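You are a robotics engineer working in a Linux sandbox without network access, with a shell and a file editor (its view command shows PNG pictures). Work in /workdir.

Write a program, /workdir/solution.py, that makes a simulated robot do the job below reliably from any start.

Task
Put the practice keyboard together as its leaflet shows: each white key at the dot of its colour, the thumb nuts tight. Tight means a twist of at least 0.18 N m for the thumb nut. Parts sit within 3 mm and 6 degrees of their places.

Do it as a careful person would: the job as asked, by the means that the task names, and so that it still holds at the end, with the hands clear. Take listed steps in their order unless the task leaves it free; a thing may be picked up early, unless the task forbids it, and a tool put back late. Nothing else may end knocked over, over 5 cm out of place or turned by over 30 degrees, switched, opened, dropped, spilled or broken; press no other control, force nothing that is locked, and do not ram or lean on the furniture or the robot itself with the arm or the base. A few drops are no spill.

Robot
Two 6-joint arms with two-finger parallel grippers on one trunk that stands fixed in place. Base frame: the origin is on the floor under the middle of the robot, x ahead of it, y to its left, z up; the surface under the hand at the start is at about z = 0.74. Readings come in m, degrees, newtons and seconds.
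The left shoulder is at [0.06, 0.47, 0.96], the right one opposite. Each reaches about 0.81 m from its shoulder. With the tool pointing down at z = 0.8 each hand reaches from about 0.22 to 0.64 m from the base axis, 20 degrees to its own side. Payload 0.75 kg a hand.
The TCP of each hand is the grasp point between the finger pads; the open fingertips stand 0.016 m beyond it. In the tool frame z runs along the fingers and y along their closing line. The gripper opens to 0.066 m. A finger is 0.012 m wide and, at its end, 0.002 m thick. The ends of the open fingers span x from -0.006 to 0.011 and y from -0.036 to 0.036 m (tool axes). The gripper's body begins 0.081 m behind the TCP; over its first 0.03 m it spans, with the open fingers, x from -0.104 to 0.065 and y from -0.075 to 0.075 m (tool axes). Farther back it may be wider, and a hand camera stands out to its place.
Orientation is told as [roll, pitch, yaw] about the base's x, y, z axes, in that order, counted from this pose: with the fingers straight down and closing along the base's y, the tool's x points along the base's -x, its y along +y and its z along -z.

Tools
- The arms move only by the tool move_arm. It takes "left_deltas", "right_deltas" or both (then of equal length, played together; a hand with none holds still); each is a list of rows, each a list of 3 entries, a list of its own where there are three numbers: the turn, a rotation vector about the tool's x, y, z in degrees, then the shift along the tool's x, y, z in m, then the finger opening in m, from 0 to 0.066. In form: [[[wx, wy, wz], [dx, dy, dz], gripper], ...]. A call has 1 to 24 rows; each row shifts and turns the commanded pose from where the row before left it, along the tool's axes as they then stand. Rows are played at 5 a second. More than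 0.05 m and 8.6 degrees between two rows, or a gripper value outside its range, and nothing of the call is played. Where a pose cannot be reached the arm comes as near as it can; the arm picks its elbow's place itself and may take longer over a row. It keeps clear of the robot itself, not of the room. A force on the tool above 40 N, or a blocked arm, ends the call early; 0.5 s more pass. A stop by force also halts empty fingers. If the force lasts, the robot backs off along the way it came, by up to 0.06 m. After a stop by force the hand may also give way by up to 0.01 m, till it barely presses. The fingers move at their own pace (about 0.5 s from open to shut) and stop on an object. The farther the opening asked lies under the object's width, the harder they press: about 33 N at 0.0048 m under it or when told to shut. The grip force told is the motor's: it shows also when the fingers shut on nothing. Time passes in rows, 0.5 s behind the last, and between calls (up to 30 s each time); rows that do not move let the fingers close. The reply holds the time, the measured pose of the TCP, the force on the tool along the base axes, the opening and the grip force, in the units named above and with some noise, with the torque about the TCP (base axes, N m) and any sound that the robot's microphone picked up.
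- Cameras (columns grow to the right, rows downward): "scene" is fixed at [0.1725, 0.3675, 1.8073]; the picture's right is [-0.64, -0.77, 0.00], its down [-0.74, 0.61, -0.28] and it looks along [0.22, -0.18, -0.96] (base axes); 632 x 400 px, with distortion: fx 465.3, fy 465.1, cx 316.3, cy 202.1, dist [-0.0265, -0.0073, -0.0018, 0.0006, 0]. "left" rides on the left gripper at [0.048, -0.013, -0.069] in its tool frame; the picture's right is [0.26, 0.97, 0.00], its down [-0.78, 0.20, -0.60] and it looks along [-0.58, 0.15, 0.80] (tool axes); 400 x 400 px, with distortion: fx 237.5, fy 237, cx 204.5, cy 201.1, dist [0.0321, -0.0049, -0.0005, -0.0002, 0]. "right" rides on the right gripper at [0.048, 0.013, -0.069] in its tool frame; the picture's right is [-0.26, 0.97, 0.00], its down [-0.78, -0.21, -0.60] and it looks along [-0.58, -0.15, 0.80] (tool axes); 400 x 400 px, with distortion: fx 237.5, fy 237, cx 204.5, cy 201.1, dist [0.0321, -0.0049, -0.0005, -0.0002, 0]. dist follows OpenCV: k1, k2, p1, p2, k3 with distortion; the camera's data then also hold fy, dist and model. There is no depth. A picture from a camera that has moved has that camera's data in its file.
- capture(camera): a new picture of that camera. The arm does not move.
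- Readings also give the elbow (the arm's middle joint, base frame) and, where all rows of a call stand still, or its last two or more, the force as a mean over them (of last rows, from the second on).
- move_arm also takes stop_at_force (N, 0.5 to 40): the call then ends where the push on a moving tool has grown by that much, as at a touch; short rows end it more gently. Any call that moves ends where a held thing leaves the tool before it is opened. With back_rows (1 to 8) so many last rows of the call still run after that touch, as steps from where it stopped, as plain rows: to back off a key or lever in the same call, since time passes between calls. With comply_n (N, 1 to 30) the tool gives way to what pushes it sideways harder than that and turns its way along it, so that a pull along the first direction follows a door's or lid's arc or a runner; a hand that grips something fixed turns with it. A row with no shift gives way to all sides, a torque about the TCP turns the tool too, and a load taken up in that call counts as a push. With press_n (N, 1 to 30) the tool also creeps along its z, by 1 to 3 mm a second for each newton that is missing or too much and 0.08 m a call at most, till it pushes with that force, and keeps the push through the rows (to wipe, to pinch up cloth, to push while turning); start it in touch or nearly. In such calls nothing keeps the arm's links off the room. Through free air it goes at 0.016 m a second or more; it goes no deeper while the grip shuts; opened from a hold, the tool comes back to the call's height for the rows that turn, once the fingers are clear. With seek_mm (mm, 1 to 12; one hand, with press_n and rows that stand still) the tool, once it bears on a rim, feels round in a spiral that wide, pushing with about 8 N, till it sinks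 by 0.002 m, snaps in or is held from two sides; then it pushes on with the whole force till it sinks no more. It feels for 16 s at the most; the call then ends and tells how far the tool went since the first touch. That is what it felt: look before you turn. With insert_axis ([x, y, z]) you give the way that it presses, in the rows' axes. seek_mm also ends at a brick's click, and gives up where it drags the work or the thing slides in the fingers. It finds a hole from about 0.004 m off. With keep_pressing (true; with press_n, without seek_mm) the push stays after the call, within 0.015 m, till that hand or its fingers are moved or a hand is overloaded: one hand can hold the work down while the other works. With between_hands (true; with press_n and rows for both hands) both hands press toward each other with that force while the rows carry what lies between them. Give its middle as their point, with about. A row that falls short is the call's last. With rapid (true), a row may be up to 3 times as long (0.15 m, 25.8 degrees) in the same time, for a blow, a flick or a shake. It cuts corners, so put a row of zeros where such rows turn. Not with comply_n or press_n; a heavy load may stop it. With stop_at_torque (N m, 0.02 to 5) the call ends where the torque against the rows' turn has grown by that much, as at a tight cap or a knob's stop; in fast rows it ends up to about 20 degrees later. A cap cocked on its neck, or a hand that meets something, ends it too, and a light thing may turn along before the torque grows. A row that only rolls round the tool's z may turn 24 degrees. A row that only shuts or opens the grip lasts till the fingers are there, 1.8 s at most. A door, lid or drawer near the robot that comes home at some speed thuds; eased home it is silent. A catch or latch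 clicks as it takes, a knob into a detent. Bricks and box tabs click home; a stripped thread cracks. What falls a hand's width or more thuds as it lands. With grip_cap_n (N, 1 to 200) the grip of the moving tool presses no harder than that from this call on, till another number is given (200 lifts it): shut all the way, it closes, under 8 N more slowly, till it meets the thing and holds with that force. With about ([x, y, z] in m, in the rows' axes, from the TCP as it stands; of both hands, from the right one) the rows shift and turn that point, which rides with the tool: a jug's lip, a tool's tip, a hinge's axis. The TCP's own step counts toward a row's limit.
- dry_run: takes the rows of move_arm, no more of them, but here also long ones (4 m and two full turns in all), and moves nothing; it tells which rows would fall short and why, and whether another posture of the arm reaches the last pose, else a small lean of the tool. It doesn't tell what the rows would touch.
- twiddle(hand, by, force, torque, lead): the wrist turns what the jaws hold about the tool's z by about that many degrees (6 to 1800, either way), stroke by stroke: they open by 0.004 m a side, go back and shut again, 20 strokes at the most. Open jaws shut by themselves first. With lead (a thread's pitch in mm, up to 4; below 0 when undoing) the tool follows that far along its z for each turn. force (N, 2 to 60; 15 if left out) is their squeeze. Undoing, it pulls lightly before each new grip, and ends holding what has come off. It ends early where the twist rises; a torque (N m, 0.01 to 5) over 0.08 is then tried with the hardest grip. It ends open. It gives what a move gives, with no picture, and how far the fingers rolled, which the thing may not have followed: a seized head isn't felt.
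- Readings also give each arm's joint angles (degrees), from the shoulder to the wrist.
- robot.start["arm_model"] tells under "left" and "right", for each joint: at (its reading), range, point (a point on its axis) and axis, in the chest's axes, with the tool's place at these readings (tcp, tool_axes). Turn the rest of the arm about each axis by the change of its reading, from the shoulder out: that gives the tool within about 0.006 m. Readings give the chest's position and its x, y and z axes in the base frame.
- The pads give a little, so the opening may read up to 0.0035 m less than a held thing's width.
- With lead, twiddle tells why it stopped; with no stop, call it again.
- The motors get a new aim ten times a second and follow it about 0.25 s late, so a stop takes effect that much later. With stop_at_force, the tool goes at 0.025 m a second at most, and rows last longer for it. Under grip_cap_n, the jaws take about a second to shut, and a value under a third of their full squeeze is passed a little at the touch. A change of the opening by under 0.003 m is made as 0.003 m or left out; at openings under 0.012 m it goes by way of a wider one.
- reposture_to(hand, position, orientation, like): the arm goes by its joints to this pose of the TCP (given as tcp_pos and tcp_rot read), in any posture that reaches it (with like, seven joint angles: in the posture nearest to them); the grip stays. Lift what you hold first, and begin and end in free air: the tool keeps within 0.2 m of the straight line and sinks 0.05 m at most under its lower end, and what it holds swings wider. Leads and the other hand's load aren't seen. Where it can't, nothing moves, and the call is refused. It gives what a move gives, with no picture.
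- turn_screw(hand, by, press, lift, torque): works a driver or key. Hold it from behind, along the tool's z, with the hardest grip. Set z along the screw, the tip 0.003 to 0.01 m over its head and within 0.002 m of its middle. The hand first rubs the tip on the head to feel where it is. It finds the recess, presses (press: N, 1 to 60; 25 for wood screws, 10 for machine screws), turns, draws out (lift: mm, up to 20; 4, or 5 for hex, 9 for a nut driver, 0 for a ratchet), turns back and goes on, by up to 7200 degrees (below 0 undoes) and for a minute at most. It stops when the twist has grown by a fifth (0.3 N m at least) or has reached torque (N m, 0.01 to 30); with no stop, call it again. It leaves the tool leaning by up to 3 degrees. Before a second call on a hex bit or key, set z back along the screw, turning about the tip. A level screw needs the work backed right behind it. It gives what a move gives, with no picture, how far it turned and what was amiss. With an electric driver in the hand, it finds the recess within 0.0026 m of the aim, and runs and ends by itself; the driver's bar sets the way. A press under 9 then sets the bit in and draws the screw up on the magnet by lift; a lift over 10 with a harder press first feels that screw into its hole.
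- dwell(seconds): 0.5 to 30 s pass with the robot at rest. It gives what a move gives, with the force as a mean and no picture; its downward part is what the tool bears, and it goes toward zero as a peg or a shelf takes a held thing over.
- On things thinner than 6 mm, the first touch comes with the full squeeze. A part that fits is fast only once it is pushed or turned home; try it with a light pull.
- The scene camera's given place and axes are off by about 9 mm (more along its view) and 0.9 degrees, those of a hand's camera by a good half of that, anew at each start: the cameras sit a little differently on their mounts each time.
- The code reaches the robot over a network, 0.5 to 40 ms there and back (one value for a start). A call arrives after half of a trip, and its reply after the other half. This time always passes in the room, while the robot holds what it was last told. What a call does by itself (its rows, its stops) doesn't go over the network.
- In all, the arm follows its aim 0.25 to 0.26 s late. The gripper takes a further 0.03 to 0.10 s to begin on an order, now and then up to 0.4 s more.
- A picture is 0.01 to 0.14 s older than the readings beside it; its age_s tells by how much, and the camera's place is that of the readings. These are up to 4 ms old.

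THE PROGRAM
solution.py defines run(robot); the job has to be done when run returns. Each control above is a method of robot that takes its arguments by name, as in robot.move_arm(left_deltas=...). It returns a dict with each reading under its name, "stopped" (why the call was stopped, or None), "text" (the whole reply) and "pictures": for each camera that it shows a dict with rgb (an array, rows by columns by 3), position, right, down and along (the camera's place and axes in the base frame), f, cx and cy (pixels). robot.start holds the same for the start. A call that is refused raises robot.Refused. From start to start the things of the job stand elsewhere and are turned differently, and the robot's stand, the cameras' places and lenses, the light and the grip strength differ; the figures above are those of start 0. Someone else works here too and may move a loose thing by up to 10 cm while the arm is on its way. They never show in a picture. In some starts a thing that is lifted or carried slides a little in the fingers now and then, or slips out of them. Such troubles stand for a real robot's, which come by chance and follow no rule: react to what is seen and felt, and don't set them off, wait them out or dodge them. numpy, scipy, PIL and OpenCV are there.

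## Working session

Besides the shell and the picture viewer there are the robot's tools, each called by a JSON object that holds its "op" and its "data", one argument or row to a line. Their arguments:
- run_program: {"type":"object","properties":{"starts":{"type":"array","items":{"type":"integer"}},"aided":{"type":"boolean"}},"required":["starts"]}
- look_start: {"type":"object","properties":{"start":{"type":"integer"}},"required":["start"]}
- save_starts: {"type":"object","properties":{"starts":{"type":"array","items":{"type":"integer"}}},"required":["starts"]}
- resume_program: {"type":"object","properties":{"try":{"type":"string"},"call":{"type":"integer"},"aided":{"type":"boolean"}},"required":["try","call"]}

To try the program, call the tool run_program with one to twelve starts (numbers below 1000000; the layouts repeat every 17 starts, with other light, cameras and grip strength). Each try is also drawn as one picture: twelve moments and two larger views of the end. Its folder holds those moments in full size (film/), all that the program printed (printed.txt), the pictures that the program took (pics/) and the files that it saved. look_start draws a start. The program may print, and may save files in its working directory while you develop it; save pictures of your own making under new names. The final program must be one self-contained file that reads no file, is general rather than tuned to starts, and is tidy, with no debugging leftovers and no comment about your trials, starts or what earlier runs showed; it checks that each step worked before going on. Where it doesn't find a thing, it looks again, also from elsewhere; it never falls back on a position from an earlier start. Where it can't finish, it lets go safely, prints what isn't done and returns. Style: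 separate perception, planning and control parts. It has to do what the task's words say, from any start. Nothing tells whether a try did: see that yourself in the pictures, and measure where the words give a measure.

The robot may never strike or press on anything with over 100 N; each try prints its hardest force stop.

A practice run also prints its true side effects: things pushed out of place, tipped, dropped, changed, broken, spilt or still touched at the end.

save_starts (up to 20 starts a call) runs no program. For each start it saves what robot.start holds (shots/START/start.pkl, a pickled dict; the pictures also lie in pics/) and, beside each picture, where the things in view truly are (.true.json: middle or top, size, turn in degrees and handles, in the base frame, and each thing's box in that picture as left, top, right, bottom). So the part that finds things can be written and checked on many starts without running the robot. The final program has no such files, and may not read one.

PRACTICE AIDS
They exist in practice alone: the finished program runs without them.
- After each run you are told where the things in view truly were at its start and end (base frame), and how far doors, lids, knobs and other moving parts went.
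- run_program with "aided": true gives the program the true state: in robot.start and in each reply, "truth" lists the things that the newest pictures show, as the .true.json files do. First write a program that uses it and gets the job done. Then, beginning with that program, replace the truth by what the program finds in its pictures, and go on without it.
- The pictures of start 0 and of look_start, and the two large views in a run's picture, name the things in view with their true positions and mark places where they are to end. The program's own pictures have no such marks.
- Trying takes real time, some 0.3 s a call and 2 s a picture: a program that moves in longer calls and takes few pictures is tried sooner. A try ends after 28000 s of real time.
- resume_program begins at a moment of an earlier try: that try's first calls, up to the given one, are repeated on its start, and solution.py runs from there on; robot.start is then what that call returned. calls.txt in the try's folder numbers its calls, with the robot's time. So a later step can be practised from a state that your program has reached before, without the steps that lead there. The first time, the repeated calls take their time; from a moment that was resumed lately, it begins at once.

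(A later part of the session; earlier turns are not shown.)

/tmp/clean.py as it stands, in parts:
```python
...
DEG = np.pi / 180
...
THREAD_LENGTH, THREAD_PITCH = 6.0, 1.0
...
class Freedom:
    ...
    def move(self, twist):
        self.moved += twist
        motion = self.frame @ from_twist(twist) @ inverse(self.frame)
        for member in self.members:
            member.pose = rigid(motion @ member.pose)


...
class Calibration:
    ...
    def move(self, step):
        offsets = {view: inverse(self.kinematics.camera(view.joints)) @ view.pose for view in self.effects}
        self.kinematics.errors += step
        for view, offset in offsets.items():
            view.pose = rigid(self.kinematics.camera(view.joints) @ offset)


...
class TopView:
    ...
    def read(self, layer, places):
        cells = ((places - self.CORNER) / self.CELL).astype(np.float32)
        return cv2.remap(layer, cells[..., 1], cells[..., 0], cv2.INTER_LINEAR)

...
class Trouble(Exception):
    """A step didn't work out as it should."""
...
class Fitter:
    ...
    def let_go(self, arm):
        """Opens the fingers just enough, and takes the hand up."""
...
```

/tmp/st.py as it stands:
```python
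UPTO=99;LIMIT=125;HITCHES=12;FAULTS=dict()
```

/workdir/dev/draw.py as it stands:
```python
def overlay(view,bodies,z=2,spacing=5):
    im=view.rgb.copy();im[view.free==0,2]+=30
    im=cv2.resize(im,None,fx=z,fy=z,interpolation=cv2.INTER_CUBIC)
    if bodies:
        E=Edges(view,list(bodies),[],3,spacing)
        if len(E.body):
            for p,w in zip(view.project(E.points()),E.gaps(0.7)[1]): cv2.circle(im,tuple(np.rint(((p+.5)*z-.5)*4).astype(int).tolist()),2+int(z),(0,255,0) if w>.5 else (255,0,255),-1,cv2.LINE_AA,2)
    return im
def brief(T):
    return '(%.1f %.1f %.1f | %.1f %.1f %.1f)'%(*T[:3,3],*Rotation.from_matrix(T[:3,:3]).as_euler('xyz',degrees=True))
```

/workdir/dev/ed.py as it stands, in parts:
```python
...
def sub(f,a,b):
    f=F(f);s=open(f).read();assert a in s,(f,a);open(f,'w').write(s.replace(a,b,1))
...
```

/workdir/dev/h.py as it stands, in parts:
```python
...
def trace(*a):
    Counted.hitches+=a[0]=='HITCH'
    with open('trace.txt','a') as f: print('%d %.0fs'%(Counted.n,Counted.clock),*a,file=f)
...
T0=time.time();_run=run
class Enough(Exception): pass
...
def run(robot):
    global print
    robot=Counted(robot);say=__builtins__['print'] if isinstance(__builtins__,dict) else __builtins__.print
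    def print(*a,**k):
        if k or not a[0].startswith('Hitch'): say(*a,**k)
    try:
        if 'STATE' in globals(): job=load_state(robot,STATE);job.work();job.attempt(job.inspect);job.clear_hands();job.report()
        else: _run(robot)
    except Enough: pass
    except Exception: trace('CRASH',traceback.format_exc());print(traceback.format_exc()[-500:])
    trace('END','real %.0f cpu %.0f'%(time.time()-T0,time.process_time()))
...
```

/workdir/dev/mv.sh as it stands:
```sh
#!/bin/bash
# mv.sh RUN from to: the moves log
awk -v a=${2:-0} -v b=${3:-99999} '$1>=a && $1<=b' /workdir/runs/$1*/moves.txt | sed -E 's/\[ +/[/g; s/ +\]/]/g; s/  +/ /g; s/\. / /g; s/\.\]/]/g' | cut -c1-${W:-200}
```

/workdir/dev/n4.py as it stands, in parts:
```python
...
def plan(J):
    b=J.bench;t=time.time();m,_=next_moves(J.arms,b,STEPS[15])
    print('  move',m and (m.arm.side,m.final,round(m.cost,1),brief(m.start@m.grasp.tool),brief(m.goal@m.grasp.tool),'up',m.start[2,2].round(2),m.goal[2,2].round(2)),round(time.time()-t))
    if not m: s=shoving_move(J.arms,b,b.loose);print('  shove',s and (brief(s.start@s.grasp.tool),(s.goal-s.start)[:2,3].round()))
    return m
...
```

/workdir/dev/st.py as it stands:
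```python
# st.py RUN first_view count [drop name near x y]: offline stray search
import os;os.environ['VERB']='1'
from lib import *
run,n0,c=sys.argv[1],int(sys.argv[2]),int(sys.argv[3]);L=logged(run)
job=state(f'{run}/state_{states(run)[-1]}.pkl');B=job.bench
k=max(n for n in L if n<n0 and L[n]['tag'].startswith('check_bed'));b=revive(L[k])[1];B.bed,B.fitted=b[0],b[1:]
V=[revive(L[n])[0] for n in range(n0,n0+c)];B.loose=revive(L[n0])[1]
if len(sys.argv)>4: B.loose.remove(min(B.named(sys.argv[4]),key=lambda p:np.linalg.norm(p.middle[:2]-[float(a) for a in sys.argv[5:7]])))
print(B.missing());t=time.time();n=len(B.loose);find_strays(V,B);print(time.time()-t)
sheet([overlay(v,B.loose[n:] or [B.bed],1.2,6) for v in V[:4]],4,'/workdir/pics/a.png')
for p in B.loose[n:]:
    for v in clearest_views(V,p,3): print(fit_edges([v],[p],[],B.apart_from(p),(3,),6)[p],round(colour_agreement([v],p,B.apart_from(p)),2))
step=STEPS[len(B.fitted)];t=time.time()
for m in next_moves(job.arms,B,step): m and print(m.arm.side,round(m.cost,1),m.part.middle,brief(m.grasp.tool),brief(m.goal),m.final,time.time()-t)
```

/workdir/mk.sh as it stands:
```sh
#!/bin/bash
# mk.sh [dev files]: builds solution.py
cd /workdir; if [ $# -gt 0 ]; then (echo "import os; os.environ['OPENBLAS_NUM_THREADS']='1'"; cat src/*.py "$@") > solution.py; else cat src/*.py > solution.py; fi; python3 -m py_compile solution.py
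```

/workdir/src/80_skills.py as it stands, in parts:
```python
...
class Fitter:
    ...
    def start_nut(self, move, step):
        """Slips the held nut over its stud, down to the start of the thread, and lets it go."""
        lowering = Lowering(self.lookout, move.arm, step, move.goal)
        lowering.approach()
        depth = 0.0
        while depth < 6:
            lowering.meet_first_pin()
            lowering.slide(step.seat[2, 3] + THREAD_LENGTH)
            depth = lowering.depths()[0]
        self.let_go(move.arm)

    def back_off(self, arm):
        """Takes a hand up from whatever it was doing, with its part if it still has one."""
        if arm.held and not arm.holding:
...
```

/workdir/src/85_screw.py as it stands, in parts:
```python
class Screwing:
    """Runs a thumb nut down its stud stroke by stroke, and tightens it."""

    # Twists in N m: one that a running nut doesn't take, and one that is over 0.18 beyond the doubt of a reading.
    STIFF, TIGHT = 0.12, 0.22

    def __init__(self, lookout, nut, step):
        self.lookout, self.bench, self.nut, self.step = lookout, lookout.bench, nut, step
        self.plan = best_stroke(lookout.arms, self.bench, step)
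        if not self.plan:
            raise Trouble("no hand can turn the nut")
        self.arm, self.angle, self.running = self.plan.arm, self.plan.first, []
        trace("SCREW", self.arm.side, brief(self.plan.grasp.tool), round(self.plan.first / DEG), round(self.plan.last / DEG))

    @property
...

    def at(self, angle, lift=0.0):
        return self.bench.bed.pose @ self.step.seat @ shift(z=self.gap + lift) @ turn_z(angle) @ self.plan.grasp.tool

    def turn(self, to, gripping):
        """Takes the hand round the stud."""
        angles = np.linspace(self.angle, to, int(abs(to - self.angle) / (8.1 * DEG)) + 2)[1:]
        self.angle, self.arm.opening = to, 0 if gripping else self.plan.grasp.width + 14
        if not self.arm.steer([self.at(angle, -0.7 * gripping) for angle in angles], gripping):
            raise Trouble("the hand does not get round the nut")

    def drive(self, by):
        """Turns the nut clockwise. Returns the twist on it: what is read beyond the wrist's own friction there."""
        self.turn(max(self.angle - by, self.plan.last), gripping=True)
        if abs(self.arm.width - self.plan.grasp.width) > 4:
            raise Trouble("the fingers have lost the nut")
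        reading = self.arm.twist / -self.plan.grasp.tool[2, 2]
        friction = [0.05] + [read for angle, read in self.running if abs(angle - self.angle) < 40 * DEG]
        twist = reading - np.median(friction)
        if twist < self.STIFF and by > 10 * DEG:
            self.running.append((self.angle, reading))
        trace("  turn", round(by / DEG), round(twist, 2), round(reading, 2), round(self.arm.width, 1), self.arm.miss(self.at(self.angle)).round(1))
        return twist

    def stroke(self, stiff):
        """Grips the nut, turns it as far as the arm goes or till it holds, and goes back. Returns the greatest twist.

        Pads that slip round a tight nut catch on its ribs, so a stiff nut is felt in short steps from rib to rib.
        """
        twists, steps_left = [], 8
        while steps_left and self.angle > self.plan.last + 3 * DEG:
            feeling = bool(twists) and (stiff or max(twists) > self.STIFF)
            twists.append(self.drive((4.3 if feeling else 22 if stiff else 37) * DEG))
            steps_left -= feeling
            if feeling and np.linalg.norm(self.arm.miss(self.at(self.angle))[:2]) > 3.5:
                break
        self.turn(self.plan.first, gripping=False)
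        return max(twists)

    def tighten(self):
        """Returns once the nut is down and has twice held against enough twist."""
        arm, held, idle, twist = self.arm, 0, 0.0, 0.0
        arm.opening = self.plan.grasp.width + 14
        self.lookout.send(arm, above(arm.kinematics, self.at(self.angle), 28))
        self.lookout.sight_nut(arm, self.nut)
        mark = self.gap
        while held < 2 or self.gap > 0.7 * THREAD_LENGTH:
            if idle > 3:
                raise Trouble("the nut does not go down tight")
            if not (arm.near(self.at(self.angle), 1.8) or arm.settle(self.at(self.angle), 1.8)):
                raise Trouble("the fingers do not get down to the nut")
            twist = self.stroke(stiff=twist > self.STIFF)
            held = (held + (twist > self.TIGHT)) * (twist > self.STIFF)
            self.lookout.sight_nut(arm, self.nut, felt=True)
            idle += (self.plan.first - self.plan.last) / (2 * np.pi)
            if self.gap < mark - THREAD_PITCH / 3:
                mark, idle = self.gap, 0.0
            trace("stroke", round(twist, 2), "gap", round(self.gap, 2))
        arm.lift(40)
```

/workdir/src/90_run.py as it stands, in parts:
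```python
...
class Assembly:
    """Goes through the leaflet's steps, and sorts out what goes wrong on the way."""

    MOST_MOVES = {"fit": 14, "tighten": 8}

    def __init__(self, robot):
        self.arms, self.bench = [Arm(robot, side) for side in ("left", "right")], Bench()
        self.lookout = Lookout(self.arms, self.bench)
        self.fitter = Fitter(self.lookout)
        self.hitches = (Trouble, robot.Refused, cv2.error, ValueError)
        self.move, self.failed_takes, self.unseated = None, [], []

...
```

```bash
cd /workdir && grep -n "def best_stroke" -B45 -A32 src/55_grasp.py | sed -n 1,130p; grep -n "def sight_nut" -A32 src/75_look.py; grep -n "THREAD" src/*.py | head
```

```text
306-            moves.append(best_move(part, first, later[-1]._replace(costs=sum(stage.costs for stage in later))))
307-        if move := cheapest(moves):
308-            ease = min(resting_access(arm, bench, part, pushed.pose, PICKS[1][::2]).costs.min() for arm in arms)
309-            yield move._replace(cost=move.cost + 2 * min(ease, 8) - unit(part.middle - bench.bed.middle) @ spot[:3, 0])
310-
311-
312-def shoving_move(arms, bench, parts):
313-    return cheapest(move for part in parts for move in shoves(arms, bench, part))
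314-
315-
316-def next_moves(arms, bench, step):
317-    """What to do next for a step: one move and None, or two moves with a change of hands between them.
318-
319-    What lies on the step's seat or on top of other things is taken first.
320-    """
321-    parts, seated = bench.named(step.name), Part(step.name, bench.bed.pose @ step.seat)
322-    move = clearing_move(arms, bench, [seated], 3)
323-    for choice in filter(None, ([part for part in parts if bench.perched(part)], parts)):
324-        if not move:
325-            move = fitting_move(arms, bench, step, choice)
326-            if step.name == "nut":
327-                move = move or cheapest(move for nut in choice if not nut.upright
328-                                        for arm in arms for move in tumbles(arm, bench, nut))
329-            elif (not move or move.cost > 12) and (passing := passing_moves(arms, bench, step, choice)):
330-                return passing
331-    return move or clearing_move(arms, bench, [seated] + parts, 16), None
332-
333-
334-def strokes(arm, bench, step, grasp):
335-    """Yields the strokes of up to half a turn that an arm can give a nut on its stud with one grasp."""
336-    things, run = [thing for thing in bench.things if thing.kind != "nut"], []
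337-    for angle in np.arange(552, 0, -8) * DEG:
338-        tool = bench.bed.pose @ step.seat @ turn_z(angle) @ grasp.tool
339-        joints, cost = arm.kinematics.joints(tool), stretch(arm.kinematics, tool, 28)
340-        if cost == np.inf or hand_room(tool, grasp.width + 14, things) < 0 or joints[4] < 22 * DEG:
341-            run = []
342-            continue
343-        run = (run[-23:] if run and np.abs(joints - run[-1][1]).max() < 20 * DEG else []) + [(angle, joints, cost)]
344-        if len(run) > 5:
345-            _, postures, costs = map(np.array, zip(*run))
346-            straightness = max(0.0, 34 - postures[:, 2].min() / DEG) / 4
347-            yield Stroke(60 / len(run) + costs.mean() / 2 + straightness + grasp.awkwardness,
348-                         arm, grasp, run[0][0], angle)
349-
350-
351:def best_stroke(arms, bench, step):
352-    return cheapest(stroke for arm in arms for grasp in grasps("nut", 0) for stroke in strokes(arm, bench, step, grasp))
259:    def sight_nut(self, arm, nut, felt=False):
260-        """Measures where the hand is over a nut on its stud, and how high the nut is.
261-
262-        Glare can hide most of a nut's outline, so less of it will do when the fingers have just felt the nut.
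263-        """
264-        bench, view = self.bench, arm.picture()
265-        on_stud = inverse(bench.bed.pose) @ nut.pose
266-        close_in(view, bench)
267-        freedoms = [slack(view), bench.sliding([], 1.0), resting([nut], 0.3, 0.1, lift=2, tilt=0.3)]
268-        support = fit_edges([view], [bench.bed] + bench.fitted, freedoms, reaches=(9, 5, 3), spacing=6)
269-        trace_view(view, [bench.bed] + bench.fitted, "nut %.2f all %.2f %s" % (support[nut].share, pooled(support.values()).share, brief(inverse(self.bench.bed.pose) @ nut.pose)))
270-        seen = pooled(support.values()).share > 0.42 and support[nut].share > (0.15 if felt else 0.33)
271-        if seen:
272-            on_stud[2, 3] = nut.pose[2, 3] - bench.level
273-        nut.pose = bench.bed.pose @ on_stud
274-        if not seen:
275-            raise Trouble("the nut is not where it was")
276-        arm.trust(view)
src/22_kit.py:13:THREAD_LENGTH, THREAD_PITCH = 6.0, 1.0
src/45_find.py:392:    lifts = np.arange(THREAD_LENGTH + 1) if part.kind == "nut" else [0]
src/48_bench.py:45:        part.pose = self.bed.pose @ step.seat @ shift(z=THREAD_LENGTH * (part.kind == "nut"))
src/55_grasp.py:129:    drop = {"cheek": 5.5, "rail": 0.0, "nut": THREAD_LENGTH}.get(step.name, 11.5)
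src/80_skills.py:287:            lowering.slide(step.seat[2, 3] + THREAD_LENGTH)
src/85_screw.py:67:        while held < 2 or self.gap > 0.7 * THREAD_LENGTH:
src/85_screw.py:76:            if self.gap < mark - THREAD_PITCH / 3:
```

```bash
cd /workdir
cat > dev/nuts.py <<'E'
import glob,re,sys,numpy as np
for d in sorted(sum([glob.glob('/workdir/runs/%s_start*'%r) for r in sys.argv[1:]],[])):
    try: L=open(d+'/trace.txt').read().split('\n')
    except: continue
    S=[];cur=None
    for l in L:
        w=l.split()
        if len(w)<3: continue
        if w[2]=='SCREW':
            cur=dict(side=w[3][0],tilt=re.search(r'\| \S+ (\S+)',l).group(1),rng=int(w[-2])-int(w[-1]),tot=0,st=[],first=None,hitch='',n=w[0]);S.append(cur)
        elif cur and w[2]=='turn': cur['tot']+=min(float(w[3]),cur['rng']-(cur['tot']-cur.get('t0',0)))
        elif cur and w[2]=='stroke':
            cur['t0']=cur['tot'];cur['st'].append((float(w[3]),float(w[5]),cur['tot']))
        elif cur and w[2]=='HITCH' and w[3]=='tighten': cur['hitch']=' '.join(w[4:])[:30];cur=None
    s=int(d.split('start')[-1])
    for c in S:
        st=c['st']
        if not st: print(d[-12:],'L%d'%(s%17),c['side'],c['tilt'],c['rng'],'none',c['hitch']);continue
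        run=[t for t,g,a in st[:-3]]
        print(d[-12:],'L%d'%(s%17),c['side'],c['tilt'],c['rng'],'n',len(st),'turns %.1f'%(c['tot']/360),'gap %.1f>%.1f'%(st[0][1],st[-1][1]),'run %.2f'%(max(run) if run else 0),'end',[t for t,g,a in st[-2:]],c['hitch'])
E
python3 dev/nuts.py 035 036 037
```

```text
035_start221 L0 l 0.0 184 n 14 turns 6.4 gap 5.0>0.2 run 0.07 end [0.22, 0.28] 
035_start221 L0 l 0.0 184 n 10 turns 5.6 gap 7.0>2.4 run 0.03 end [0.01, 0.01] 
035_start222 L1 l 0.0 184 n 6 turns 3.3 gap 6.5>3.9 run 0.03 end [0.07, 0.01] 
035_start223 L2 l 18.0 152 n 16 turns 6.2 gap 6.0>0.7 run 0.13 end [0.43, 0.36] 
035_start223 L2 r 30.0 48 n 47 turns 6.3 gap 7.0>1.4 run 0.07 end [0.27, 0.48] 
035_start224 L3 l 30.0 152 n 20 turns 6.3 gap 6.5>1.2 run 0.17 end [0.32, 0.35] 
035_start224 L3 r 0.0 184 n 13 turns 6.3 gap 6.7>1.1 run 0.05 end [0.36, 0.35] 
035_start225 L4 l 0.0 184 n 13 turns 6.3 gap 5.3>0.4 run 0.04 end [0.25, 0.33] 
035_start225 L4 r 0.0 184 n 13 turns 6.3 gap 6.3>0.8 run 0.04 end [0.26, 0.39] 
035_start226 L5 l 0.0 184 n 12 turns 6.3 gap 5.8>0.4 run 0.06 end [0.07, 0.17] the fingers have lost the nut
035_start226 L5 l 0.0 184 n 2 turns 0.5 gap 0.7>0.5 run 0.00 end [0.27, 0.27] 
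035_start226 L5 l 30.0 136 n 15 turns 5.6 gap 7.0>2.3 run 0.14 end [0.08, 0.05] 
035_start227 L6 l 0.0 184 n 13 turns 6.3 gap 6.1>1.1 run 0.07 end [0.27, 0.42] 
035_start227 L6 r 30.0 144 n 20 turns 6.3 gap 6.5>1.1 run 0.21 end [0.48, 0.48] 
035_start228 L7 l 0.0 184 n 14 turns 6.4 gap 5.7>0.7 run 0.06 end [0.37, 0.37] 
035_start228 L7 r 0.0 184 n 13 turns 6.3 gap 8.1>2.5 run 0.04 end [0.23, 0.34] 
035_start229 L8 l 0.0 184 n 13 turns 6.3 gap 6.1>0.5 run 0.06 end [0.36, 0.34] 
035_start229 L8 r 18.0 176 n 16 turns 6.4 gap 7.0>1.6 run 0.13 end [0.41, 0.37] 
035_start230 L9 l 0.0 184 n 13 turns 6.3 gap 5.8>0.6 run 0.05 end [0.37, 0.38] 
035_start230 L9 r 0.0 184 n 13 turns 6.3 gap 6.2>1.0 run 0.04 end [0.25, 0.4] 
035_start232 L11 l 0.0 184 n 14 turns 6.4 gap 5.7>0.6 run 0.06 end [0.42, 0.45] 
035_start232 L11 r 18.0 168 n 14 turns 6.2 gap 6.8>1.6 run 0.10 end [0.27, 0.51] 
035_start235 L14 l 18.0 176 none the fingers do not get down to
035_start235 L14 l 18.0 176 none the nut is not where it was
035_start235 L14 l 18.0 176 none the nut is not where it was
035_start235 L14 l 18.0 176 n 15 turns 6.3 gap 5.9>0.5 run 0.13 end [0.27, 0.3] 
035_start235 L14 r 30.0 128 n 16 turns 5.6 gap 7.2>2.5 run 0.16 end [0.03, 0.05] the nut is not where it was
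035_start235 L14 r 30.0 136 none the nut is not where it was
035_start235 L14 r 30.0 136 none the nut is not where it was
035_start235 L14 r 30.0 136 n 2 turns 0.7 gap 1.4>1.4 run 0.00 end [0.11, 0.18] the nut is not where it was
035_start235 L14 r 30.0 144 none the nut is not where it was
036_start306 L0 l 0.0 184 n 14 turns 6.4 gap 5.3>0.7 run 0.08 end [0.28, 0.31] 
036_start306 L0 l 0.0 184 n 13 turns 6.4 gap 5.6>0.6 run 0.05 end [0.18, 0.19] the fingers have lost the nut
036_start306 L0 l 18.0 176 n 2 turns 0.4 gap 0.3>0.4 run 0.00 end [0.27, 0.28] 
036_start307 L1 l 0.0 184 n 13 turns 6.2 gap 6.2>0.9 run 0.07 end [0.32, 0.41] 
036_start307 L1 r 30.0 128 none the fingers do not get down to
036_start307 L1 r 30.0 136 n 1 turns 0.4 gap 6.7>6.7 run 0.00 end [0.03] the fingers do not get down to
036_start307 L1 r 30.0 120 n 7 turns 2.3 gap 6.4>4.4 run 0.07 end [0.07, 0.03] the fingers do not get down to
036_start307 L1 l 30.0 120 n 14 turns 3.5 gap 3.9>1.1 run 0.17 end [0.45, 0.34] 
036_start310 L4 l 0.0 184 n 13 turns 6.3 gap 6.1>1.3 run 0.05 end [0.39, 0.32] 
036_start310 L4 r 0.0 184 n 13 turns 6.3 gap 6.7>1.4 run 0.04 end [0.32, 0.38] 
036_start311 L5 l 0.0 184 n 13 turns 6.3 gap 5.5>0.0 run 0.07 end [0.32, 0.33] 
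036_start311 L5 l 30.0 128 n 20 turns 6.3 gap 6.4>1.0 run 0.17 end [0.34, 0.4] 
036_start313 L7 l 0.0 184 n 14 turns 6.5 gap 6.3>1.1 run 0.05 end [0.35, 0.39] 
036_start313 L7 r 0.0 184 n 14 turns 6.5 gap 6.7>1.3 run 0.07 end [0.32, 0.34] 
036_start315 L9 l 0.0 184 n 13 turns 6.3 gap 6.1>1.0 run 0.04 end [0.3, 0.33] 
036_start315 L9 r 0.0 184 n 14 turns 6.4 gap 7.2>2.0 run 0.06 end [0.26, 0.41] 
036_start316 L10 l 0.0 184 n 14 turns 6.5 gap 6.3>0.8 run 0.07 end [0.37, 0.33] 
036_start316 L10 r 0.0 184 n 14 turns 6.4 gap 6.9>1.9 run 0.07 end [0.39, 0.32] 
036_start318 L12 l 0.0 184 n 13 turns 6.3 gap 5.5>0.5 run 0.05 end [0.39, 0.46] 
036_start318 L12 r 0.0 184 n 13 turns 6.3 gap 7.2>1.6 run 0.05 end [0.32, 0.4] 
036_start319 L13 l 0.0 184 n 14 turns 6.4 gap 6.2>1.6 run 0.04 end [0.34, 0.44] 
036_start319 L13 r 30.0 104 n 18 turns 5.3 gap 7.1>2.3 run 0.13 end [0.02, 0.08] the hand does not get round th
036_start319 L13 r 30.0 88 n 4 turns 0.9 gap 1.6>1.2 run -0.02 end [0.23, 0.45] 
036_start320 L14 l 18.0 176 n 5 turns 2.1 gap 5.5>4.6 run 0.14 end [0.05, 0.08] the fingers do not get down to
036_start320 L14 l 18.0 160 n 11 turns 4.3 gap 3.3>0.7 run 0.15 end [0.41, 0.41] 
036_start320 L14 r 30.0 136 n 15 turns 4.5 gap 7.0>3.3 run 0.21 end [0.05, 0.09] the hand does not get round th
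036_start320 L14 r 30.0 128 n 6 turns 1.7 gap 2.7>1.7 run 0.18 end [0.25, 0.21] 
036_start321 L15 l 0.0 184 n 14 turns 6.4 gap 5.2>0.3 run 0.06 end [0.3, 0.31] 
036_start321 L15 l 30.0 120 n 20 turns 6.3 gap 7.4>2.0 run 0.11 end [0.38, 0.41] 
036_start322 L16 l 0.0 184 n 14 turns 6.5 gap 5.4>0.6 run 0.05 end [0.3, 0.34] 
036_start322 L16 r 0.0 184 n 10 turns 5.5 gap 6.7>2.5 run 0.04 end [0.03, 0.03] the hand does not get round th
036_start322 L16 r 0.0 184 n 3 turns 1.0 gap 1.5>1.2 run 0.00 end [0.32, 0.34] 
037_start408 L0 l 0.0 184 n 13 turns 6.3 gap 7.0>1.7 run 0.07 end [0.26, 0.31] 
037_start408 L0 l 0.0 184 n 13 turns 6.3 gap 7.3>2.1 run 0.05 end [0.34, 0.29] 
037_start410 L2 l 30.0 152 n 26 turns 6.1 gap 6.6>1.1 run 0.21 end [0.37, 0.43] 
037_start410 L2 r -43.0 40 n 40 turns 4.2 gap 7.9>4.0 run 0.36 end [0.24, 0.26] 
037_start411 L3 l 30.0 128 n 19 turns 6.4 gap 6.8>1.3 run 0.07 end [0.33, 0.35] 
037_start411 L3 r 0.0 184 n 13 turns 6.3 gap 6.3>0.9 run 0.05 end [0.24, 0.29] 
037_start412 L4 l 0.0 184 n 13 turns 6.3 gap 5.8>0.2 run 0.06 end [0.35, 0.36] 
037_start412 L4 r 0.0 184 n 13 turns 6.3 gap 7.1>1.7 run 0.06 end [0.38, 0.33] 
037_start414 L6 l 0.0 184 n 14 turns 6.4 gap 5.5>0.5 run 0.04 end [0.29, 0.3] 
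037_start414 L6 r 30.0 144 n 18 turns 6.2 gap 7.1>1.6 run 0.18 end [0.34, 0.38] 
037_start415 L7 l 0.0 184 n 13 turns 6.3 gap 6.3>1.2 run 0.05 end [0.33, 0.36] 
037_start415 L7 r 0.0 184 n 13 turns 6.3 gap 5.8>0.7 run 0.05 end [0.35, 0.43] 
037_start416 L8 l 0.0 184 n 14 turns 6.7 gap 5.6>1.2 run 0.05 end [0.31, 0.26] 
037_start416 L8 r 18.0 176 n 15 turns 6.7 gap 6.8>1.4 run 0.11 end [0.36, 0.31] 
037_start417 L9 l 0.0 184 n 13 turns 6.3 gap 5.6>0.5 run 0.04 end [0.43, 0.41] 
037_start417 L9 r 0.0 184 n 13 turns 6.3 gap 6.2>1.1 run 0.04 end [0.3, 0.43] 
037_start419 L11 l 0.0 184 n 13 turns 6.3 gap 5.5>0.4 run 0.04 end [0.37, 0.33] 
037_start419 L11 r 30.0 160 n 19 turns 6.3 gap 6.2>1.1 run 0.14 end [0.4, 0.36] 
037_start421 L13 l 0.0 184 n 13 turns 6.3 gap 6.0>1.0 run 0.06 end [0.36, 0.43] 
037_start421 L13 r 30.0 96 n 14 turns 4.0 gap 6.9>3.3 run 0.11 end [0.06, 0.05] the hand does not get round th
037_start421 L13 r 30.0 88 n 11 turns 2.2 gap 2.5>1.0 run 0.17 end [0.25, 0.4] 
037_start422 L14 l 30.0 168 n 17 turns 6.3 gap 6.7>0.8 run 0.19 end [0.46, 0.4] 
037_start422 L14 r 18.0 112 n 22 turns 6.5 gap 7.0>1.6 run 0.11 end [0.36, 0.37] 
037_start424 L16 l 0.0 184 n 14 turns 6.4 gap 5.7>0.5 run 0.06 end [0.39, 0.41] 
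037_start424 L16 r 0.0 184 n 14 turns 6.4 gap 6.1>1.3 run 0.05 end [0.38, 0.34] 
```

```bash
cd /workdir && dev/mv.sh 037_start410 1062 1084 | cut -c1-215; dev/mv.sh 037_start410 1305 1318 | cut -c1-215; grep -E "^10(6[2-9]|7.|8[0-4]) .* turn" runs/037_start410/trace.txt
```

```text
1062 r 5 True q [42 51 63 -13 25 -167] dq [-0.02 0.21 0.01 -0.04 -0.22 0.04] err [0.1 0.04 0.15 -0.33 0.41 0.1] miss [1.6 0.9 2.5] [-8.4, -8.5, 2.1] [-0.02, 0.02, -0.01] 39.6
1063 r 1 True q [42 50 63 -12 24 -168] dq [-0.1 -0.04 -0.15 0.33 -0.41 -0.1] err [-0.13 -0.04 0.22 0.6 0.04 -0.69] miss [0.3 1.4 1.4] [-0.7, 0.9, -4.2] [-0.21, 0.17, -0.05] 39.6
1064 r 1 True q [42 50 63 -13 24 -167] dq [0.13 0.04 -0.22 -0.6 -0.04 0.69] err [0.06 -0.05 0.02 -0.28 -0.17 0.34] miss [-0.1 -0.6 -0.8] [-9.4, -9.0, 1.5] [0.05, 0.0, -0.03] 39.6
1065 r 9 T True q [50 63 38 -41 56 -115] dq [0.41 1.61 -3.22 -0.23 3.02 1.44] err [0.06 -0.14 0.03 -0.28 -0.2 0.06] miss [-0.4 -1 -2.1] [-10.1, -12.6, 2.0] [0.24, -0.17, 0.19] 24.4
1066 r 9 True q [42 50 63 -13 24 -167] dq [-1.92 -0.82 1.62 12.72 -3.41 -18.16] err [-0 -0.15 0.18 -0.59 -0.22 0.23] miss [-0.6 0.5 -1.1] [10.9, 11.0, -4.0] [-0.18, 0.15, -0.05] 40.5
1068 r 9 T True q [50 62 40 -42 55 -114] dq [0.42 1.55 -3.1 -0.22 2.98 1.47] err [0.04 -0.7 1.07 -0.39 -0.84 -0.12] miss [0.3 -0.9 -2.6] [-10.2, -12.8, 2.3] [0.05, -0.02, 0.21] 24.9
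1069 r 9 True q [42 50 64 -12 23 -168] dq [-1.92 -0.8 1.58 13.11 -3.4 -18.59] err [0.01 -0.26 0.25 -0.2 -0.15 -0.21] miss [0.1 0.2 -1.6] [8.1, 8.4, -3.1] [-0.07, 0.05, -0.04] 39.8
1071 r 4 T True q [47 54 55 -38 39 -126] dq [0.83 1.11 -2.21 -2.36 3.32 4.84] err [0.02 -0.42 0.24 -0.01 -0.14 -0.05] miss [0.2 -0.5 -3.5] [-9.8, -10.7, 4.0] [0.26, 0.04, 0.16] 24.9
1072 r 1 T True q [48 56 52 -40 43 -121] dq [0.86 2.14 -3.66 -1.55 4.51 4.33] err [0.1 -0.39 0.28 -0.36 -0.14 0.31] miss [0.3 -0.8 -3.4] [-10.5, -12.7, 4.2] [0.2, 0.03, 0.16] 24.9
1073 r 2 T True q [49 58 47 -41 48 -118] dq [0.36 1.25 -2.23 -0.28 2.43 1.56] err [0.12 -0.21 -0.19 -0.14 0.34 0.02] miss [0.2 -0.7 -3.6] [-12.5, -15.1, 3.4] [0.23, -0.15, 0.14] 24.9
1074 r 2 T True q [50 61 41 -42 54 -115] dq [0.31 1.41 -2.51 -0.15 2.39 1.32] err [0.17 -0.02 -0.45 -0.37 0.52 0.22] miss [0 -0.8 -3.5] [-12.8, -14.5, 4.3] [0.23, 0.04, 0.1] 24.9
1075 r 2 T True q [50 64 35 -41 59 -114] dq [0.24 1.71 -3.18 0.17 2.61 0.8] err [0 -0.2 -0.3 0.33 0.24 -0.65] miss [0 -0.7 -3.5] [-13.0, -15.6, 4.6] [0.08, -0.22, 0.17] 24.9
1076 r 9 True q [42 50 64 -13 24 -167] dq [-2.04 -0.87 1.72 13.69 -3.67 -19.49] err [0.01 -0.09 0.11 -0.77 -0.03 0.4] miss [-0.5 0.8 -0.6] [10.2, 10.6, -3.2] [-0.16, 0.14, -0.03] 39.8
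1078 r 4 T True q [47 54 55 -37 38 -127] dq [0.84 1.07 -2.13 -2.49 3.28 4.99] err [0.06 -0.13 -0.29 0.61 0.36 -0.46] miss [0.6 -1 -2.3] [-11.2, -13.3, 4.1] [0.3, -0.04, 0.13] 24.4
1079 r 1 T True q [48 56 52 -39 42 -122] dq [0.83 1.79 -3.01 -2.27 3.96 4.87] err [0.03 -0.22 -0.03 0.41 0.12 -0.38] miss [0.6 -0.7 -2.1] [-11.4, -13.2, 3.3] [0.32, -0.05, 0.14] 24.4
1080 r 2 T True q [49 58 48 -40 47 -119] dq [0.4 1.12 -2 -0.71 2.27 1.97] err [0.06 -0.12 -0.3 0.42 0.38 -0.49] miss [0.6 -0.8 -2.4] [-12.6, -13.7, 3.9] [0.33, -0.09, 0.15] 24.4
1081 r 2 T True q [50 61 43 -41 52 -116] dq [0.34 1.31 -2.35 -0.45 2.33 1.64] err [0.08 0.02 -0.49 0.34 0.39 -0.43] miss [0.4 -1.2 -2.1] [-12.7, -14.2, 4.2] [0.27, 0.0, 0.12] 24.4
1082 r 2 T True q [50 63 37 -41 57 -114] dq [0.29 1.6 -2.97 -0.21 2.61 1.2] err [0.02 -0.41 0.41 0.2 -0.37 -0.49] miss [0.5 -1.2 -2.1] [-14.4, -15.8, 4.2] [0.13, 0.02, 0.13] 24.4
1083 r 9 True SURPRISE q [42 50 64 -12 23 -168] dq [-2.04 -0.8 1.59 14.22 -3.46 -20.04] err [0.16 0.03 -0.19 -1.5 0.14 1.44] miss [-0.7 -0.3 -1] [11.0, 10.6, -3.8] [-0.19, 0.16, -0.03] 40.5
1306 r 4 T True q [47 55 55 -37 38 -126] dq [0.83 1.09 -2.17 -2.45 3.3 4.95] err [0 -0.28 -0.06 0.6 0.19 -0.32] miss [0.5 -0.6 -2.7] [-11.2, -12.8, 3.7] [0.23, 0.01, 0.14] 24.9
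1307 r 1 T True q [48 56 52 -40 42 -121] dq [0.89 1.96 -3.31 -2.23 4.17 4.68] err [0.07 -0.37 0.26 -0.04 -0.03 0.35] miss [0.7 -0.5 -2.7] [-12.7, -14.8, 5.4] [0.17, 0.04, 0.12] 24.9
1308 r 2 T True q [49 59 47 -41 47 -118] dq [0.37 1.22 -2.19 -0.46 2.36 1.58] err [0.05 -0.39 0.28 0.04 -0.08 -0.07] miss [0.6 -0.5 -2.7] [-12.1, -13.8, 3.5] [0.19, -0.14, 0.15] 24.6
1309 r 2 T True q [49 61 43 -41 52 -116] dq [0.35 1.48 -2.71 -0.25 2.59 1.39] err [0.01 -0.69 0.93 -0.08 -0.64 -0.19] miss [0.6 -0.5 -2.7] [-11.2, -13.6, 3.6] [0.06, -0.21, 0.19] 24.6
1310 r 2 T True q [50 64 36 -41 58 -114] dq [0.33 2.02 -3.82 0.02 3.18 1.03] err [0.03 -0.51 0.51 0.1 -0.26 -0.33] miss [0.6 -0.7 -2.7] [-12.3, -14.7, 3.5] [0.04, -0.14, 0.16] 24.6
1311 r 9 True q [42 51 63 -12 23 -169] dq [-2.04 -0.82 1.63 14.12 -3.51 -19.94] err [-0.01 -0.15 0.16 -0.6 -0.06 0.24] miss [-0.4 0.8 -0.9] [10.6, 10.3, -3.4] [-0.16, 0.16, -0.01] 39.6
1313 r 4 T True q [47 54 56 -38 37 -126] dq [0.84 1.06 -2.12 -2.52 3.28 5.04] err [0.04 -0.54 0.57 -0 -0.37 0.19] miss [0.9 -0.6 -3] [-14.4, -14.1, 6.0] [0.22, -0.07, 0.12] 24.9
1314 r 1 T True q [48 56 52 -39 42 -122] dq [0.86 2.19 -3.87 -1.67 4.7 4.24] err [0.04 -0.41 0.15 0.37 0.08 -0.27] miss [0.8 -0.6 -3.2] [-10.3, -11.9, 4.3] [0.22, -0.08, 0.12] 24.9
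1315 r 2 T True q [49 58 48 -41 46 -118] dq [0.39 1.22 -2.09 -0.68 2.29 1.92] err [0.08 -0.51 0.52 -0.17 -0.28 0.15] miss [0.8 -0.8 -3] [-8.7, -7.4, 5.6] [-0.09, 0.05, 0.08] 24.9
1316 r 2 T True q [49 61 43 -41 51 -116] dq [0.33 1.5 -2.77 -0.15 2.67 1.31] err [0.03 -0.65 0.72 0.04 -0.43 -0.14] miss [0.8 -0.7 -3.1] [-12.7, -14.1, 4.0] [0.07, -0.14, 0.18] 24.9
1317 r 2 T True q [50 64 36 -41 57 -114] dq [0.32 1.94 -3.61 -0.04 3.03 1.04] err [0.06 -0.45 0.27 0.2 0 -0.14] miss [0.8 -0.7 -3.2] [-14.8, -16.0, 5.6] [0.06, -0.2, 0.15] 24.9
1318 r 9 True SURPRISE q [41 51 63 -9 23 -171] dq [-2.04 -0.77 1.55 14.53 -3.39 -20.37] err [-0.13 0.08 -0.28 0.89 0.06 -0.89] miss [-0.9 -0.3 -0.7] [12.1, 11.1, -3.2] [-0.17, 0.13, -0.02] 39.8
1065 1848s   turn 37 -0.1 -0.05 24.4 [-0.5 -1.1 -1.5]
1068 1859s   turn 37 0.16 0.16 24.9 [ 0.2 -1.  -1.9]
1071 1869s   turn 22 -0.09 -0.09 24.9 [ 0.2 -0.6 -2.8]
1072 1870s   turn 4 0.01 -0.04 24.9 [ 0.2 -0.8 -2.8]
1073 1871s   turn 4 -0.02 -0.07 24.9 [ 0.1 -0.7 -2.9]
1074 1872s   turn 4 -0.07 -0.12 24.9 [-0.1 -0.8 -2.8]
1075 1873s   turn 4 0.13 0.08 24.9 [ 0.  -0.8 -2.8]
1078 1883s   turn 22 -0.09 -0.14 24.4 [ 0.7 -1.1 -1.6]
1079 1884s   turn 4 -0.08 -0.15 24.4 [ 0.6 -0.7 -1.4]
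1080 1885s   turn 4 -0.09 -0.15 24.4 [ 0.6 -0.9 -1.6]
1081 1886s   turn 4 -0.07 -0.14 24.4 [ 0.4 -1.2 -1.4]
1082 1887s   turn 4 0.07 0.01 24.4 [ 0.5 -1.3 -1.4]
```

```bash
cd /workdir && sed -n 1,82p src/48_bench.py && cat dev/ed.py | head -40 && sed -n 380,394p src/45_find.py
```

```text
class Bench:
    """What is known about the things on the table."""

    def __init__(self):
        self.bed, self.loose, self.fitted = None, [], []
        self.mat, self.tight = None, []

    @property
    def level(self):
        """The height of the mat."""
        return self.bed.pose[2, 3] if self.bed else TABLE + MAT_THICKNESS

    @property
    def things(self):
        return [self.bed] * bool(self.bed) + self.fitted + self.loose

    def apart_from(self, *parts):
        return [thing for thing in self.things if thing not in parts]

    def stand_ins(self):
        """Copies of the fitted parts that can serve as landmarks, and the play that each of them has on its pins."""
        copies = [Part(part.name, part.pose) for part in self.fitted]
        return copies, [resting([copy], 0.7, 0.4, lift=0.3, tilt=0.4) for copy in copies]

    def sliding(self, riders, distance):
        """The freedom of the bed to have slid by about a distance, with what is fitted on it and with these riders."""
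        return resting([self.bed] + self.fitted + riders, distance, distance / 3, lift=1e-3, tilt=1e-4)

    def named(self, name):
        return [part for part in self.loose if part.name == name]

    def missing(self):
        names = [step.name for step in STEPS]
        for part in self.fitted + self.loose:
            names.remove(part.name)
        return names

    def admit(self, part):
        """Takes in a part that was found, if one of its name is missing and nothing else is in its place."""
        if part.name in self.missing() and not any(other is part or overlap(part, other) for other in self.things):
            self.loose.append(part)

    def take_as_fitted(self, part, step):
        part.pose = self.bed.pose @ step.seat @ shift(z=THREAD_LENGTH * (part.kind == "nut"))
        self.loose.remove(part)
        self.fitted.append(part)

    def outline_mat(self, views):
        """Finds the mat's four corners."""
        top = TopView(views, self.level, self.things)
        blue = cv2.morphologyEx(np.uint8(top.odds["mat"] > 0.5), cv2.MORPH_OPEN, np.ones((4, 4), np.uint8))
        covered = blue.copy()
        for thing in self.things:
            cells = (apply(thing.pose, thing.shape.corners)[:, 1::-1] - top.CORNER[::-1]) / top.CELL
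            cv2.polylines(covered, [cv2.convexHull(np.int32(cells))], True, 1, 12)
        labels = cv2.connectedComponents(covered)[1]
        corner = np.int32((apply(self.bed.pose, self.bed.shape.corners[0])[:2] - top.CORNER) / top.CELL)
        cells = np.argwhere((labels == labels[tuple(corner)]) & (blue > 0))
        bed_corners = apply(self.bed.pose, self.bed.shape.corners)[:, :2]
        points = cells * top.CELL + top.CORNER if len(cells) > 999 else bed_corners
        self.mat = cv2.boxPoints(cv2.minAreaRect(np.float32(points)))

    def inside_mat(self, points):
        """How far points lie inside the mat's edge."""
        inward = unit(self.mat.mean(0) - (self.mat + np.roll(self.mat, 1, 0)) / 2)
        return (points[..., :2] @ inward.T - (self.mat * inward).sum(1)).min(-1)

    def floor(self, points):
        """The height of the mat, with its rim, or of the bare table at some points."""
        return self.level - MAT_THICKNESS * (self.inside_mat(points) < -8)

    def perched(self, part):
        """Whether a loose part lies on or leans against something else."""
        flat = apply(lying(part.shape, quarter_turns(part.pose)), part.shape.middle)[2]
        return part.middle[2] > self.level + flat + 7

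    def on_offer(self, places):
        """How believable it is, from 0 to 1, that a part has its middle at these places."""
        outside = np.maximum(-self.inside_mat(places), 0)
        return np.where((outside < 190) & (places[:, 0] > 190), 1 - outside / 700, 0)

import glob
def F(f): return f if '/' in f else glob.glob('/workdir/src/%s*.py'%f)[0]
def sub(f,a,b):
    f=F(f);s=open(f).read();assert a in s,(f,a);open(f,'w').write(s.replace(a,b,1))
def span(f,a,z,b):
    f=F(f);s=open(f).read();i=s.index(a);j=s.index(z,i+1) if z else len(s);open(f,'w').write(s[:i]+b+s[j:])
def add(f,b): open(F(f),'a').write(b)
import re
def ws(f,a,b):
    f=F(f);s=open(f).read();p='.*?'.join(r'\s+'.join(map(re.escape,x.split())) for x in a.split('…'));m=re.search(p,s,re.S);assert m and len(m.group())<700,(f,a);open(f,'w').write(s[:m.start()]+b+s[m.end():])
    for body, place in zip(bodies, max(found, key=lambda entry: entry[0])[1]):
        body.pose = place


def misfit(part, seat):
    """How far a part's middle is from where it would be in a seat. The play of a hole along the part counts less."""
    middle = shift(*part.shape.middle)
    return np.linalg.norm((inverse(seat @ middle) @ part.pose @ middle)[:3, 3] * (0.6, 1, 1))


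def in_seat(part, seat):
    """Whether a part is in a seat, the right way round; a nut only has to be on its thread."""
    lifts = np.arange(THREAD_LENGTH + 1) if part.kind == "nut" else [0]
    return any(misfit(part, seat @ shift(z=lift) @ turn) < 2.8 and np.abs((seat @ turn - part.pose)[:3, :3]).max() < 0.2
               for turn in symmetries(part.name) for lift in lifts)
```

```bash
cd /workdir && python3 - <<'E'
import sys;sys.path.insert(0,'dev')
from ed import *
sub('48','        self.mat, self.tight = None, []\n','        self.mat, self.tight, self.turns = None, [], collections.Counter()\n')
sub('80','''        self.let_go(move.arm)

    def back_off''','''        self.let_go(move.arm)
        self.bench.turns[id(step)] = 0.0

    def back_off''')
sub('85','''    STIFF, TIGHT = 0.12, 0.22
''','''    STIFF, TIGHT = 0.12, 0.22
    BACKLASH = 3 * DEG
''')
sub('85','''    def at(self, angle, lift=0.0):''','''    @property
    def turns_left(self):
        """How many more turns the nut needs at least. A leaning hand feels false twists, so the turns are counted."""
        return THREAD_LENGTH / THREAD_PITCH - self.bench.turns[id(self.step)]

    def count(self, angle):
        self.bench.turns[id(self.step)] += angle / (2 * np.pi)

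    def at(self, angle, lift=0.0):''')
sub('85','''        self.turn(max(self.angle - by, self.plan.last), gripping=True)
        if abs(self.arm.width - self.plan.grasp.width) > 4:
            raise Trouble("the fingers have lost the nut")
''','''        start = self.angle
        self.turn(max(start - by, self.plan.last), gripping=True)
        if abs(self.arm.width - self.plan.grasp.width) > 4:
            raise Trouble("the fingers have lost the nut")
        self.count(start - self.angle)
''')
sub('85','        twist = reading - np.median(friction)\n','        twist = reading - np.median(friction) if self.turns_left < 1 else 0.0\n')
sub('85','''        self.turn(self.plan.first, gripping=False)
        return max(twists)''','''        self.count(-self.BACKLASH)
        self.turn(self.plan.first, gripping=False)
        return max(twists)''')
sub('85','while held < 2 or self.gap > 0.7 * THREAD_LENGTH:','while held < 2 or self.turns_left > -0.05 or self.gap > 0.7 * THREAD_LENGTH:')
sub('85','"gap", round(self.gap, 2))','"gap", round(self.gap, 2), round(self.turns_left, 2))')
sub('90','"tighten": 8}','"tighten": 12}')
E
python3 dev/final.py; cat dev/rs.sh; ls runs/037_start410/state_*; grep -E "STATE|STEP" runs/037_start410/trace.txt | tail -9 | cut -c1-120
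```

```text
2910 lines
#!/bin/bash
# rs.sh RUNDIR CALL UPTO LIMIT_MINUTES [driver]: builds solution.py to resume
cd /workdir; ls runs/$1/state_$2.pkl && echo "STATE='$1/state_$2.pkl';UPTO=$3;LIMIT=$4" > /tmp/st.py && ./mk.sh dev/h.py /tmp/st.py dev/${5:-x8}.py; date
runs/037_start410/state_1034.pkl
runs/037_start410/state_1057.pkl
runs/037_start410/state_118.pkl
runs/037_start410/state_149.pkl
runs/037_start410/state_180.pkl
runs/037_start410/state_198.pkl
runs/037_start410/state_226.pkl
runs/037_start410/state_244.pkl
runs/037_start410/state_273.pkl
runs/037_start410/state_292.pkl
runs/037_start410/state_321.pkl
runs/037_start410/state_340.pkl
runs/037_start410/state_368.pkl
runs/037_start410/state_387.pkl
runs/037_start410/state_416.pkl
runs/037_start410/state_436.pkl
runs/037_start410/state_464.pkl
runs/037_start410/state_483.pkl
runs/037_start410/state_511.pkl
runs/037_start410/state_533.pkl
runs/037_start410/state_562.pkl
runs/037_start410/state_578.pkl
runs/037_start410/state_596.pkl
runs/037_start410/state_632.pkl
runs/037_start410/state_65.pkl
runs/037_start410/state_652.pkl
runs/037_start410/state_684.pkl
runs/037_start410/state_713.pkl
runs/037_start410/state_741.pkl
runs/037_start410/state_767.pkl
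runs/037_start410/state_91.pkl
684 1188s STEP rail rail left True False 4.4 (48.9 0.0 20.9 | 180.0 35.0 180.0)
713 1240s STATE fit nut real 2046 cpu 120 rss 228
713 1240s STEP nut nut right False False 4.1 (-3.0 0.0 18.5 | 180.0 0.0 -0.0)
741 1292s STATE fit nut real 2096 cpu 125 rss 228
741 1292s STEP nut nut left True False 2.2 (-5.6 0.0 17.1 | 180.0 -18.0 -0.0)
767 1343s STATE tighten nut real 2150 cpu 130 rss 228
1034 1786s STATE fit nut real 3250 cpu 177 rss 228
1034 1786s STEP nut nut right True False 3.5 (-8.3 0.0 14.0 | 180.0 -43.0 -0.0)
1057 1825s STATE tighten nut real 3306 cpu 183 rss 228
```

```bash
cd /workdir && ls dev/x8.py && cat dev/x8.py && dev/rs.sh 037_start410 1057 99 25
```

```text
dev/x8.py
runs/037_start410/state_1057.pkl
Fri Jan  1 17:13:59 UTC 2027
```

{"op": "resume_program", "data": {
  "try": "037_start410",
  "call": 1057
}}

```text
start 410: the program ran to its end; ended at 1825 s after 0 calls; force stops 0; side effects: none; picture: runs/038_start410/film.png
truly, at the start (base frame, m): key bed middle [0.531, 0.067, 0.791], turned -88.0 degrees; do key middle [0.53, 0.395, 0.758], turned -88.0 degrees; re key middle [0.535, 0.266, 0.758], turned -88.0 degrees; mi key middle [0.596, 0.495, 0.758], turned -99.0 degrees; fa key middle [0.536, 0.223, 0.758], turned -88.0 degrees; sol key middle [0.532, 0.352, 0.758], turned -88.0 degrees; la key middle [0.529, 0.438, 0.758], turned -88.0 degrees; si key middle [0.533, 0.309, 0.758], turned -88.0 degrees; sharp key middle [0.599, -0.085, 0.763], turned 93.0 degrees; sharp key middle [0.56, -0.123, 0.763], turned -88.0 degrees; sharp key middle [0.562, -0.162, 0.763], turned -88.0 degrees; sharp key middle [0.553, -0.192, 0.763], turned 95.0 degrees; sharp key middle [0.564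, -0.24, 0.763], turned -88.0 degrees; cheek block middle [0.553, -0.288, 0.767], turned -88.0 degrees; cheek block middle [0.555, -0.341, 0.767], turned -88.0 degrees; key stop rail middle [0.32, 0.289, 0.757], turned -84.0 degrees
truly, at the end (base frame, m): key bed middle [0.53, 0.069, 0.791], turned -87.0 degrees; do key middle [0.536, 0.14, 0.785], turned -87.0 degrees; re key middle [0.538, 0.117, 0.785], turned -87.0 degrees; mi key middle [0.539, 0.093, 0.785], turned -87.0 degrees; fa key middle [0.541, 0.07, 0.785], turned -87.0 degrees; sol key middle [0.541, 0.046, 0.785], turned -88.0 degrees; la key middle [0.543, 0.023, 0.785], turned -87.0 degrees; si key middle [0.545, -0.001, 0.785], turned -87.0 degrees; sharp key middle [0.567, 0.009, 0.79], turned -87.0 degrees; sharp key middle [0.565, 0.035, 0.79], turned -87.0 degrees; sharp key middle [0.564, 0.062, 0.79], turned -87.0 degrees; sharp key middle [0.56, 0.132, 0.79], turned -87.0 degrees; sharp key middle [0.561, 0.103, 0.79], turned -87.0 degrees; cheek block middle [0.545, -0.028, 0.784], turned -87.0 degrees; cheek block middle [0.536, 0.167, 0.784], turned -87.0 degrees; key stop rail middle [0.58, 0.071, 0.81], turned -87.0 degrees
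```

```bash
cd /workdir; cat runs/038_start410/trace.txt | tail -5; cat runs/038_start410/printed.txt | tail; tail -3 solution.py
```

```text
1057 0s STATE tighten nut real 2511 cpu 2 rss 99
1057 0s SCREW right (-8.3 0.0 14.0 | 180.0 -43.0 -0.0) 392 352
1057 0s TIME LIMIT
1057 0s END real 2511 cpu 2
    return _travel(s,joints,ceiling)
Arm.travel=_faulty_travel
STATE='037_start410/state_1057.pkl';UPTO=99;LIMIT=25
```

```bash
cd /workdir && python3 - <<'E'
p='dev/h.py';s=open(p).read()
s=s.replace("    global print\n    robot=Counted","    global print,T0\n    T0=time.time();robot=Counted")
open(p,'w').write(s)
E
dev/rs.sh 037_start410 1057 99 40
```

```text
runs/037_start410/state_1057.pkl
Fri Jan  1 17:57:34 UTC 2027
```

{"op": "resume_program", "data": {
  "try": "037_start410",
  "call": 1057
}}

```text
start 410: the program ran to its end; ended at 2480 s after 244 calls; force stops 0; side effects: none; picture: runs/039_start410/film.png
truly, at the start (base frame, m): key bed middle [0.531, 0.067, 0.791], turned -88.0 degrees; do key middle [0.53, 0.395, 0.758], turned -88.0 degrees; re key middle [0.535, 0.266, 0.758], turned -88.0 degrees; mi key middle [0.596, 0.495, 0.758], turned -99.0 degrees; fa key middle [0.536, 0.223, 0.758], turned -88.0 degrees; sol key middle [0.532, 0.352, 0.758], turned -88.0 degrees; la key middle [0.529, 0.438, 0.758], turned -88.0 degrees; si key middle [0.533, 0.309, 0.758], turned -88.0 degrees; sharp key middle [0.599, -0.085, 0.763], turned 93.0 degrees; sharp key middle [0.56, -0.123, 0.763], turned -88.0 degrees; sharp key middle [0.562, -0.162, 0.763], turned -88.0 degrees; sharp key middle [0.553, -0.192, 0.763], turned 95.0 degrees; sharp key middle [0.564, -0.24, 0.763], turned -88.0 degrees; cheek block middle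 [0.553, -0.288, 0.767], turned -88.0 degrees; cheek block middle [0.555, -0.341, 0.767], turned -88.0 degrees; key stop rail middle [0.32, 0.289, 0.757], turned -84.0 degrees
truly, at the end (base frame, m): key bed middle [0.527, 0.067, 0.791], turned -88.0 degrees; do key middle [0.535, 0.138, 0.785], turned -88.0 degrees; re key middle [0.536, 0.114, 0.785], turned -88.0 degrees; mi key middle [0.537, 0.09, 0.785], turned -88.0 degrees; fa key middle [0.538, 0.067, 0.785], turned -88.0 degrees; sol key middle [0.537, 0.044, 0.785], turned -89.0 degrees; la key middle [0.539, 0.02, 0.785], turned -88.0 degrees; si key middle [0.538, -0.004, 0.785], turned -88.0 degrees; sharp key middle [0.562, 0.006, 0.79], turned -89.0 degrees; sharp key middle [0.561, 0.032, 0.79], turned -88.0 degrees; sharp key middle [0.562, 0.059, 0.79], turned -88.0 degrees; sharp key middle [0.559, 0.129, 0.79], turned -89.0 degrees; sharp key middle [0.559, 0.1, 0.79], turned -88.0 degrees; cheek block middle [0.54, -0.031, 0.784], turned -88.0 degrees; cheek block middle [0.535, 0.165, 0.784], turned -89.0 degrees; key stop rail middle [0.577, 0.068, 0.81], turned -89.0 degrees
The keyboard is put together, and both nuts are tight.
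```

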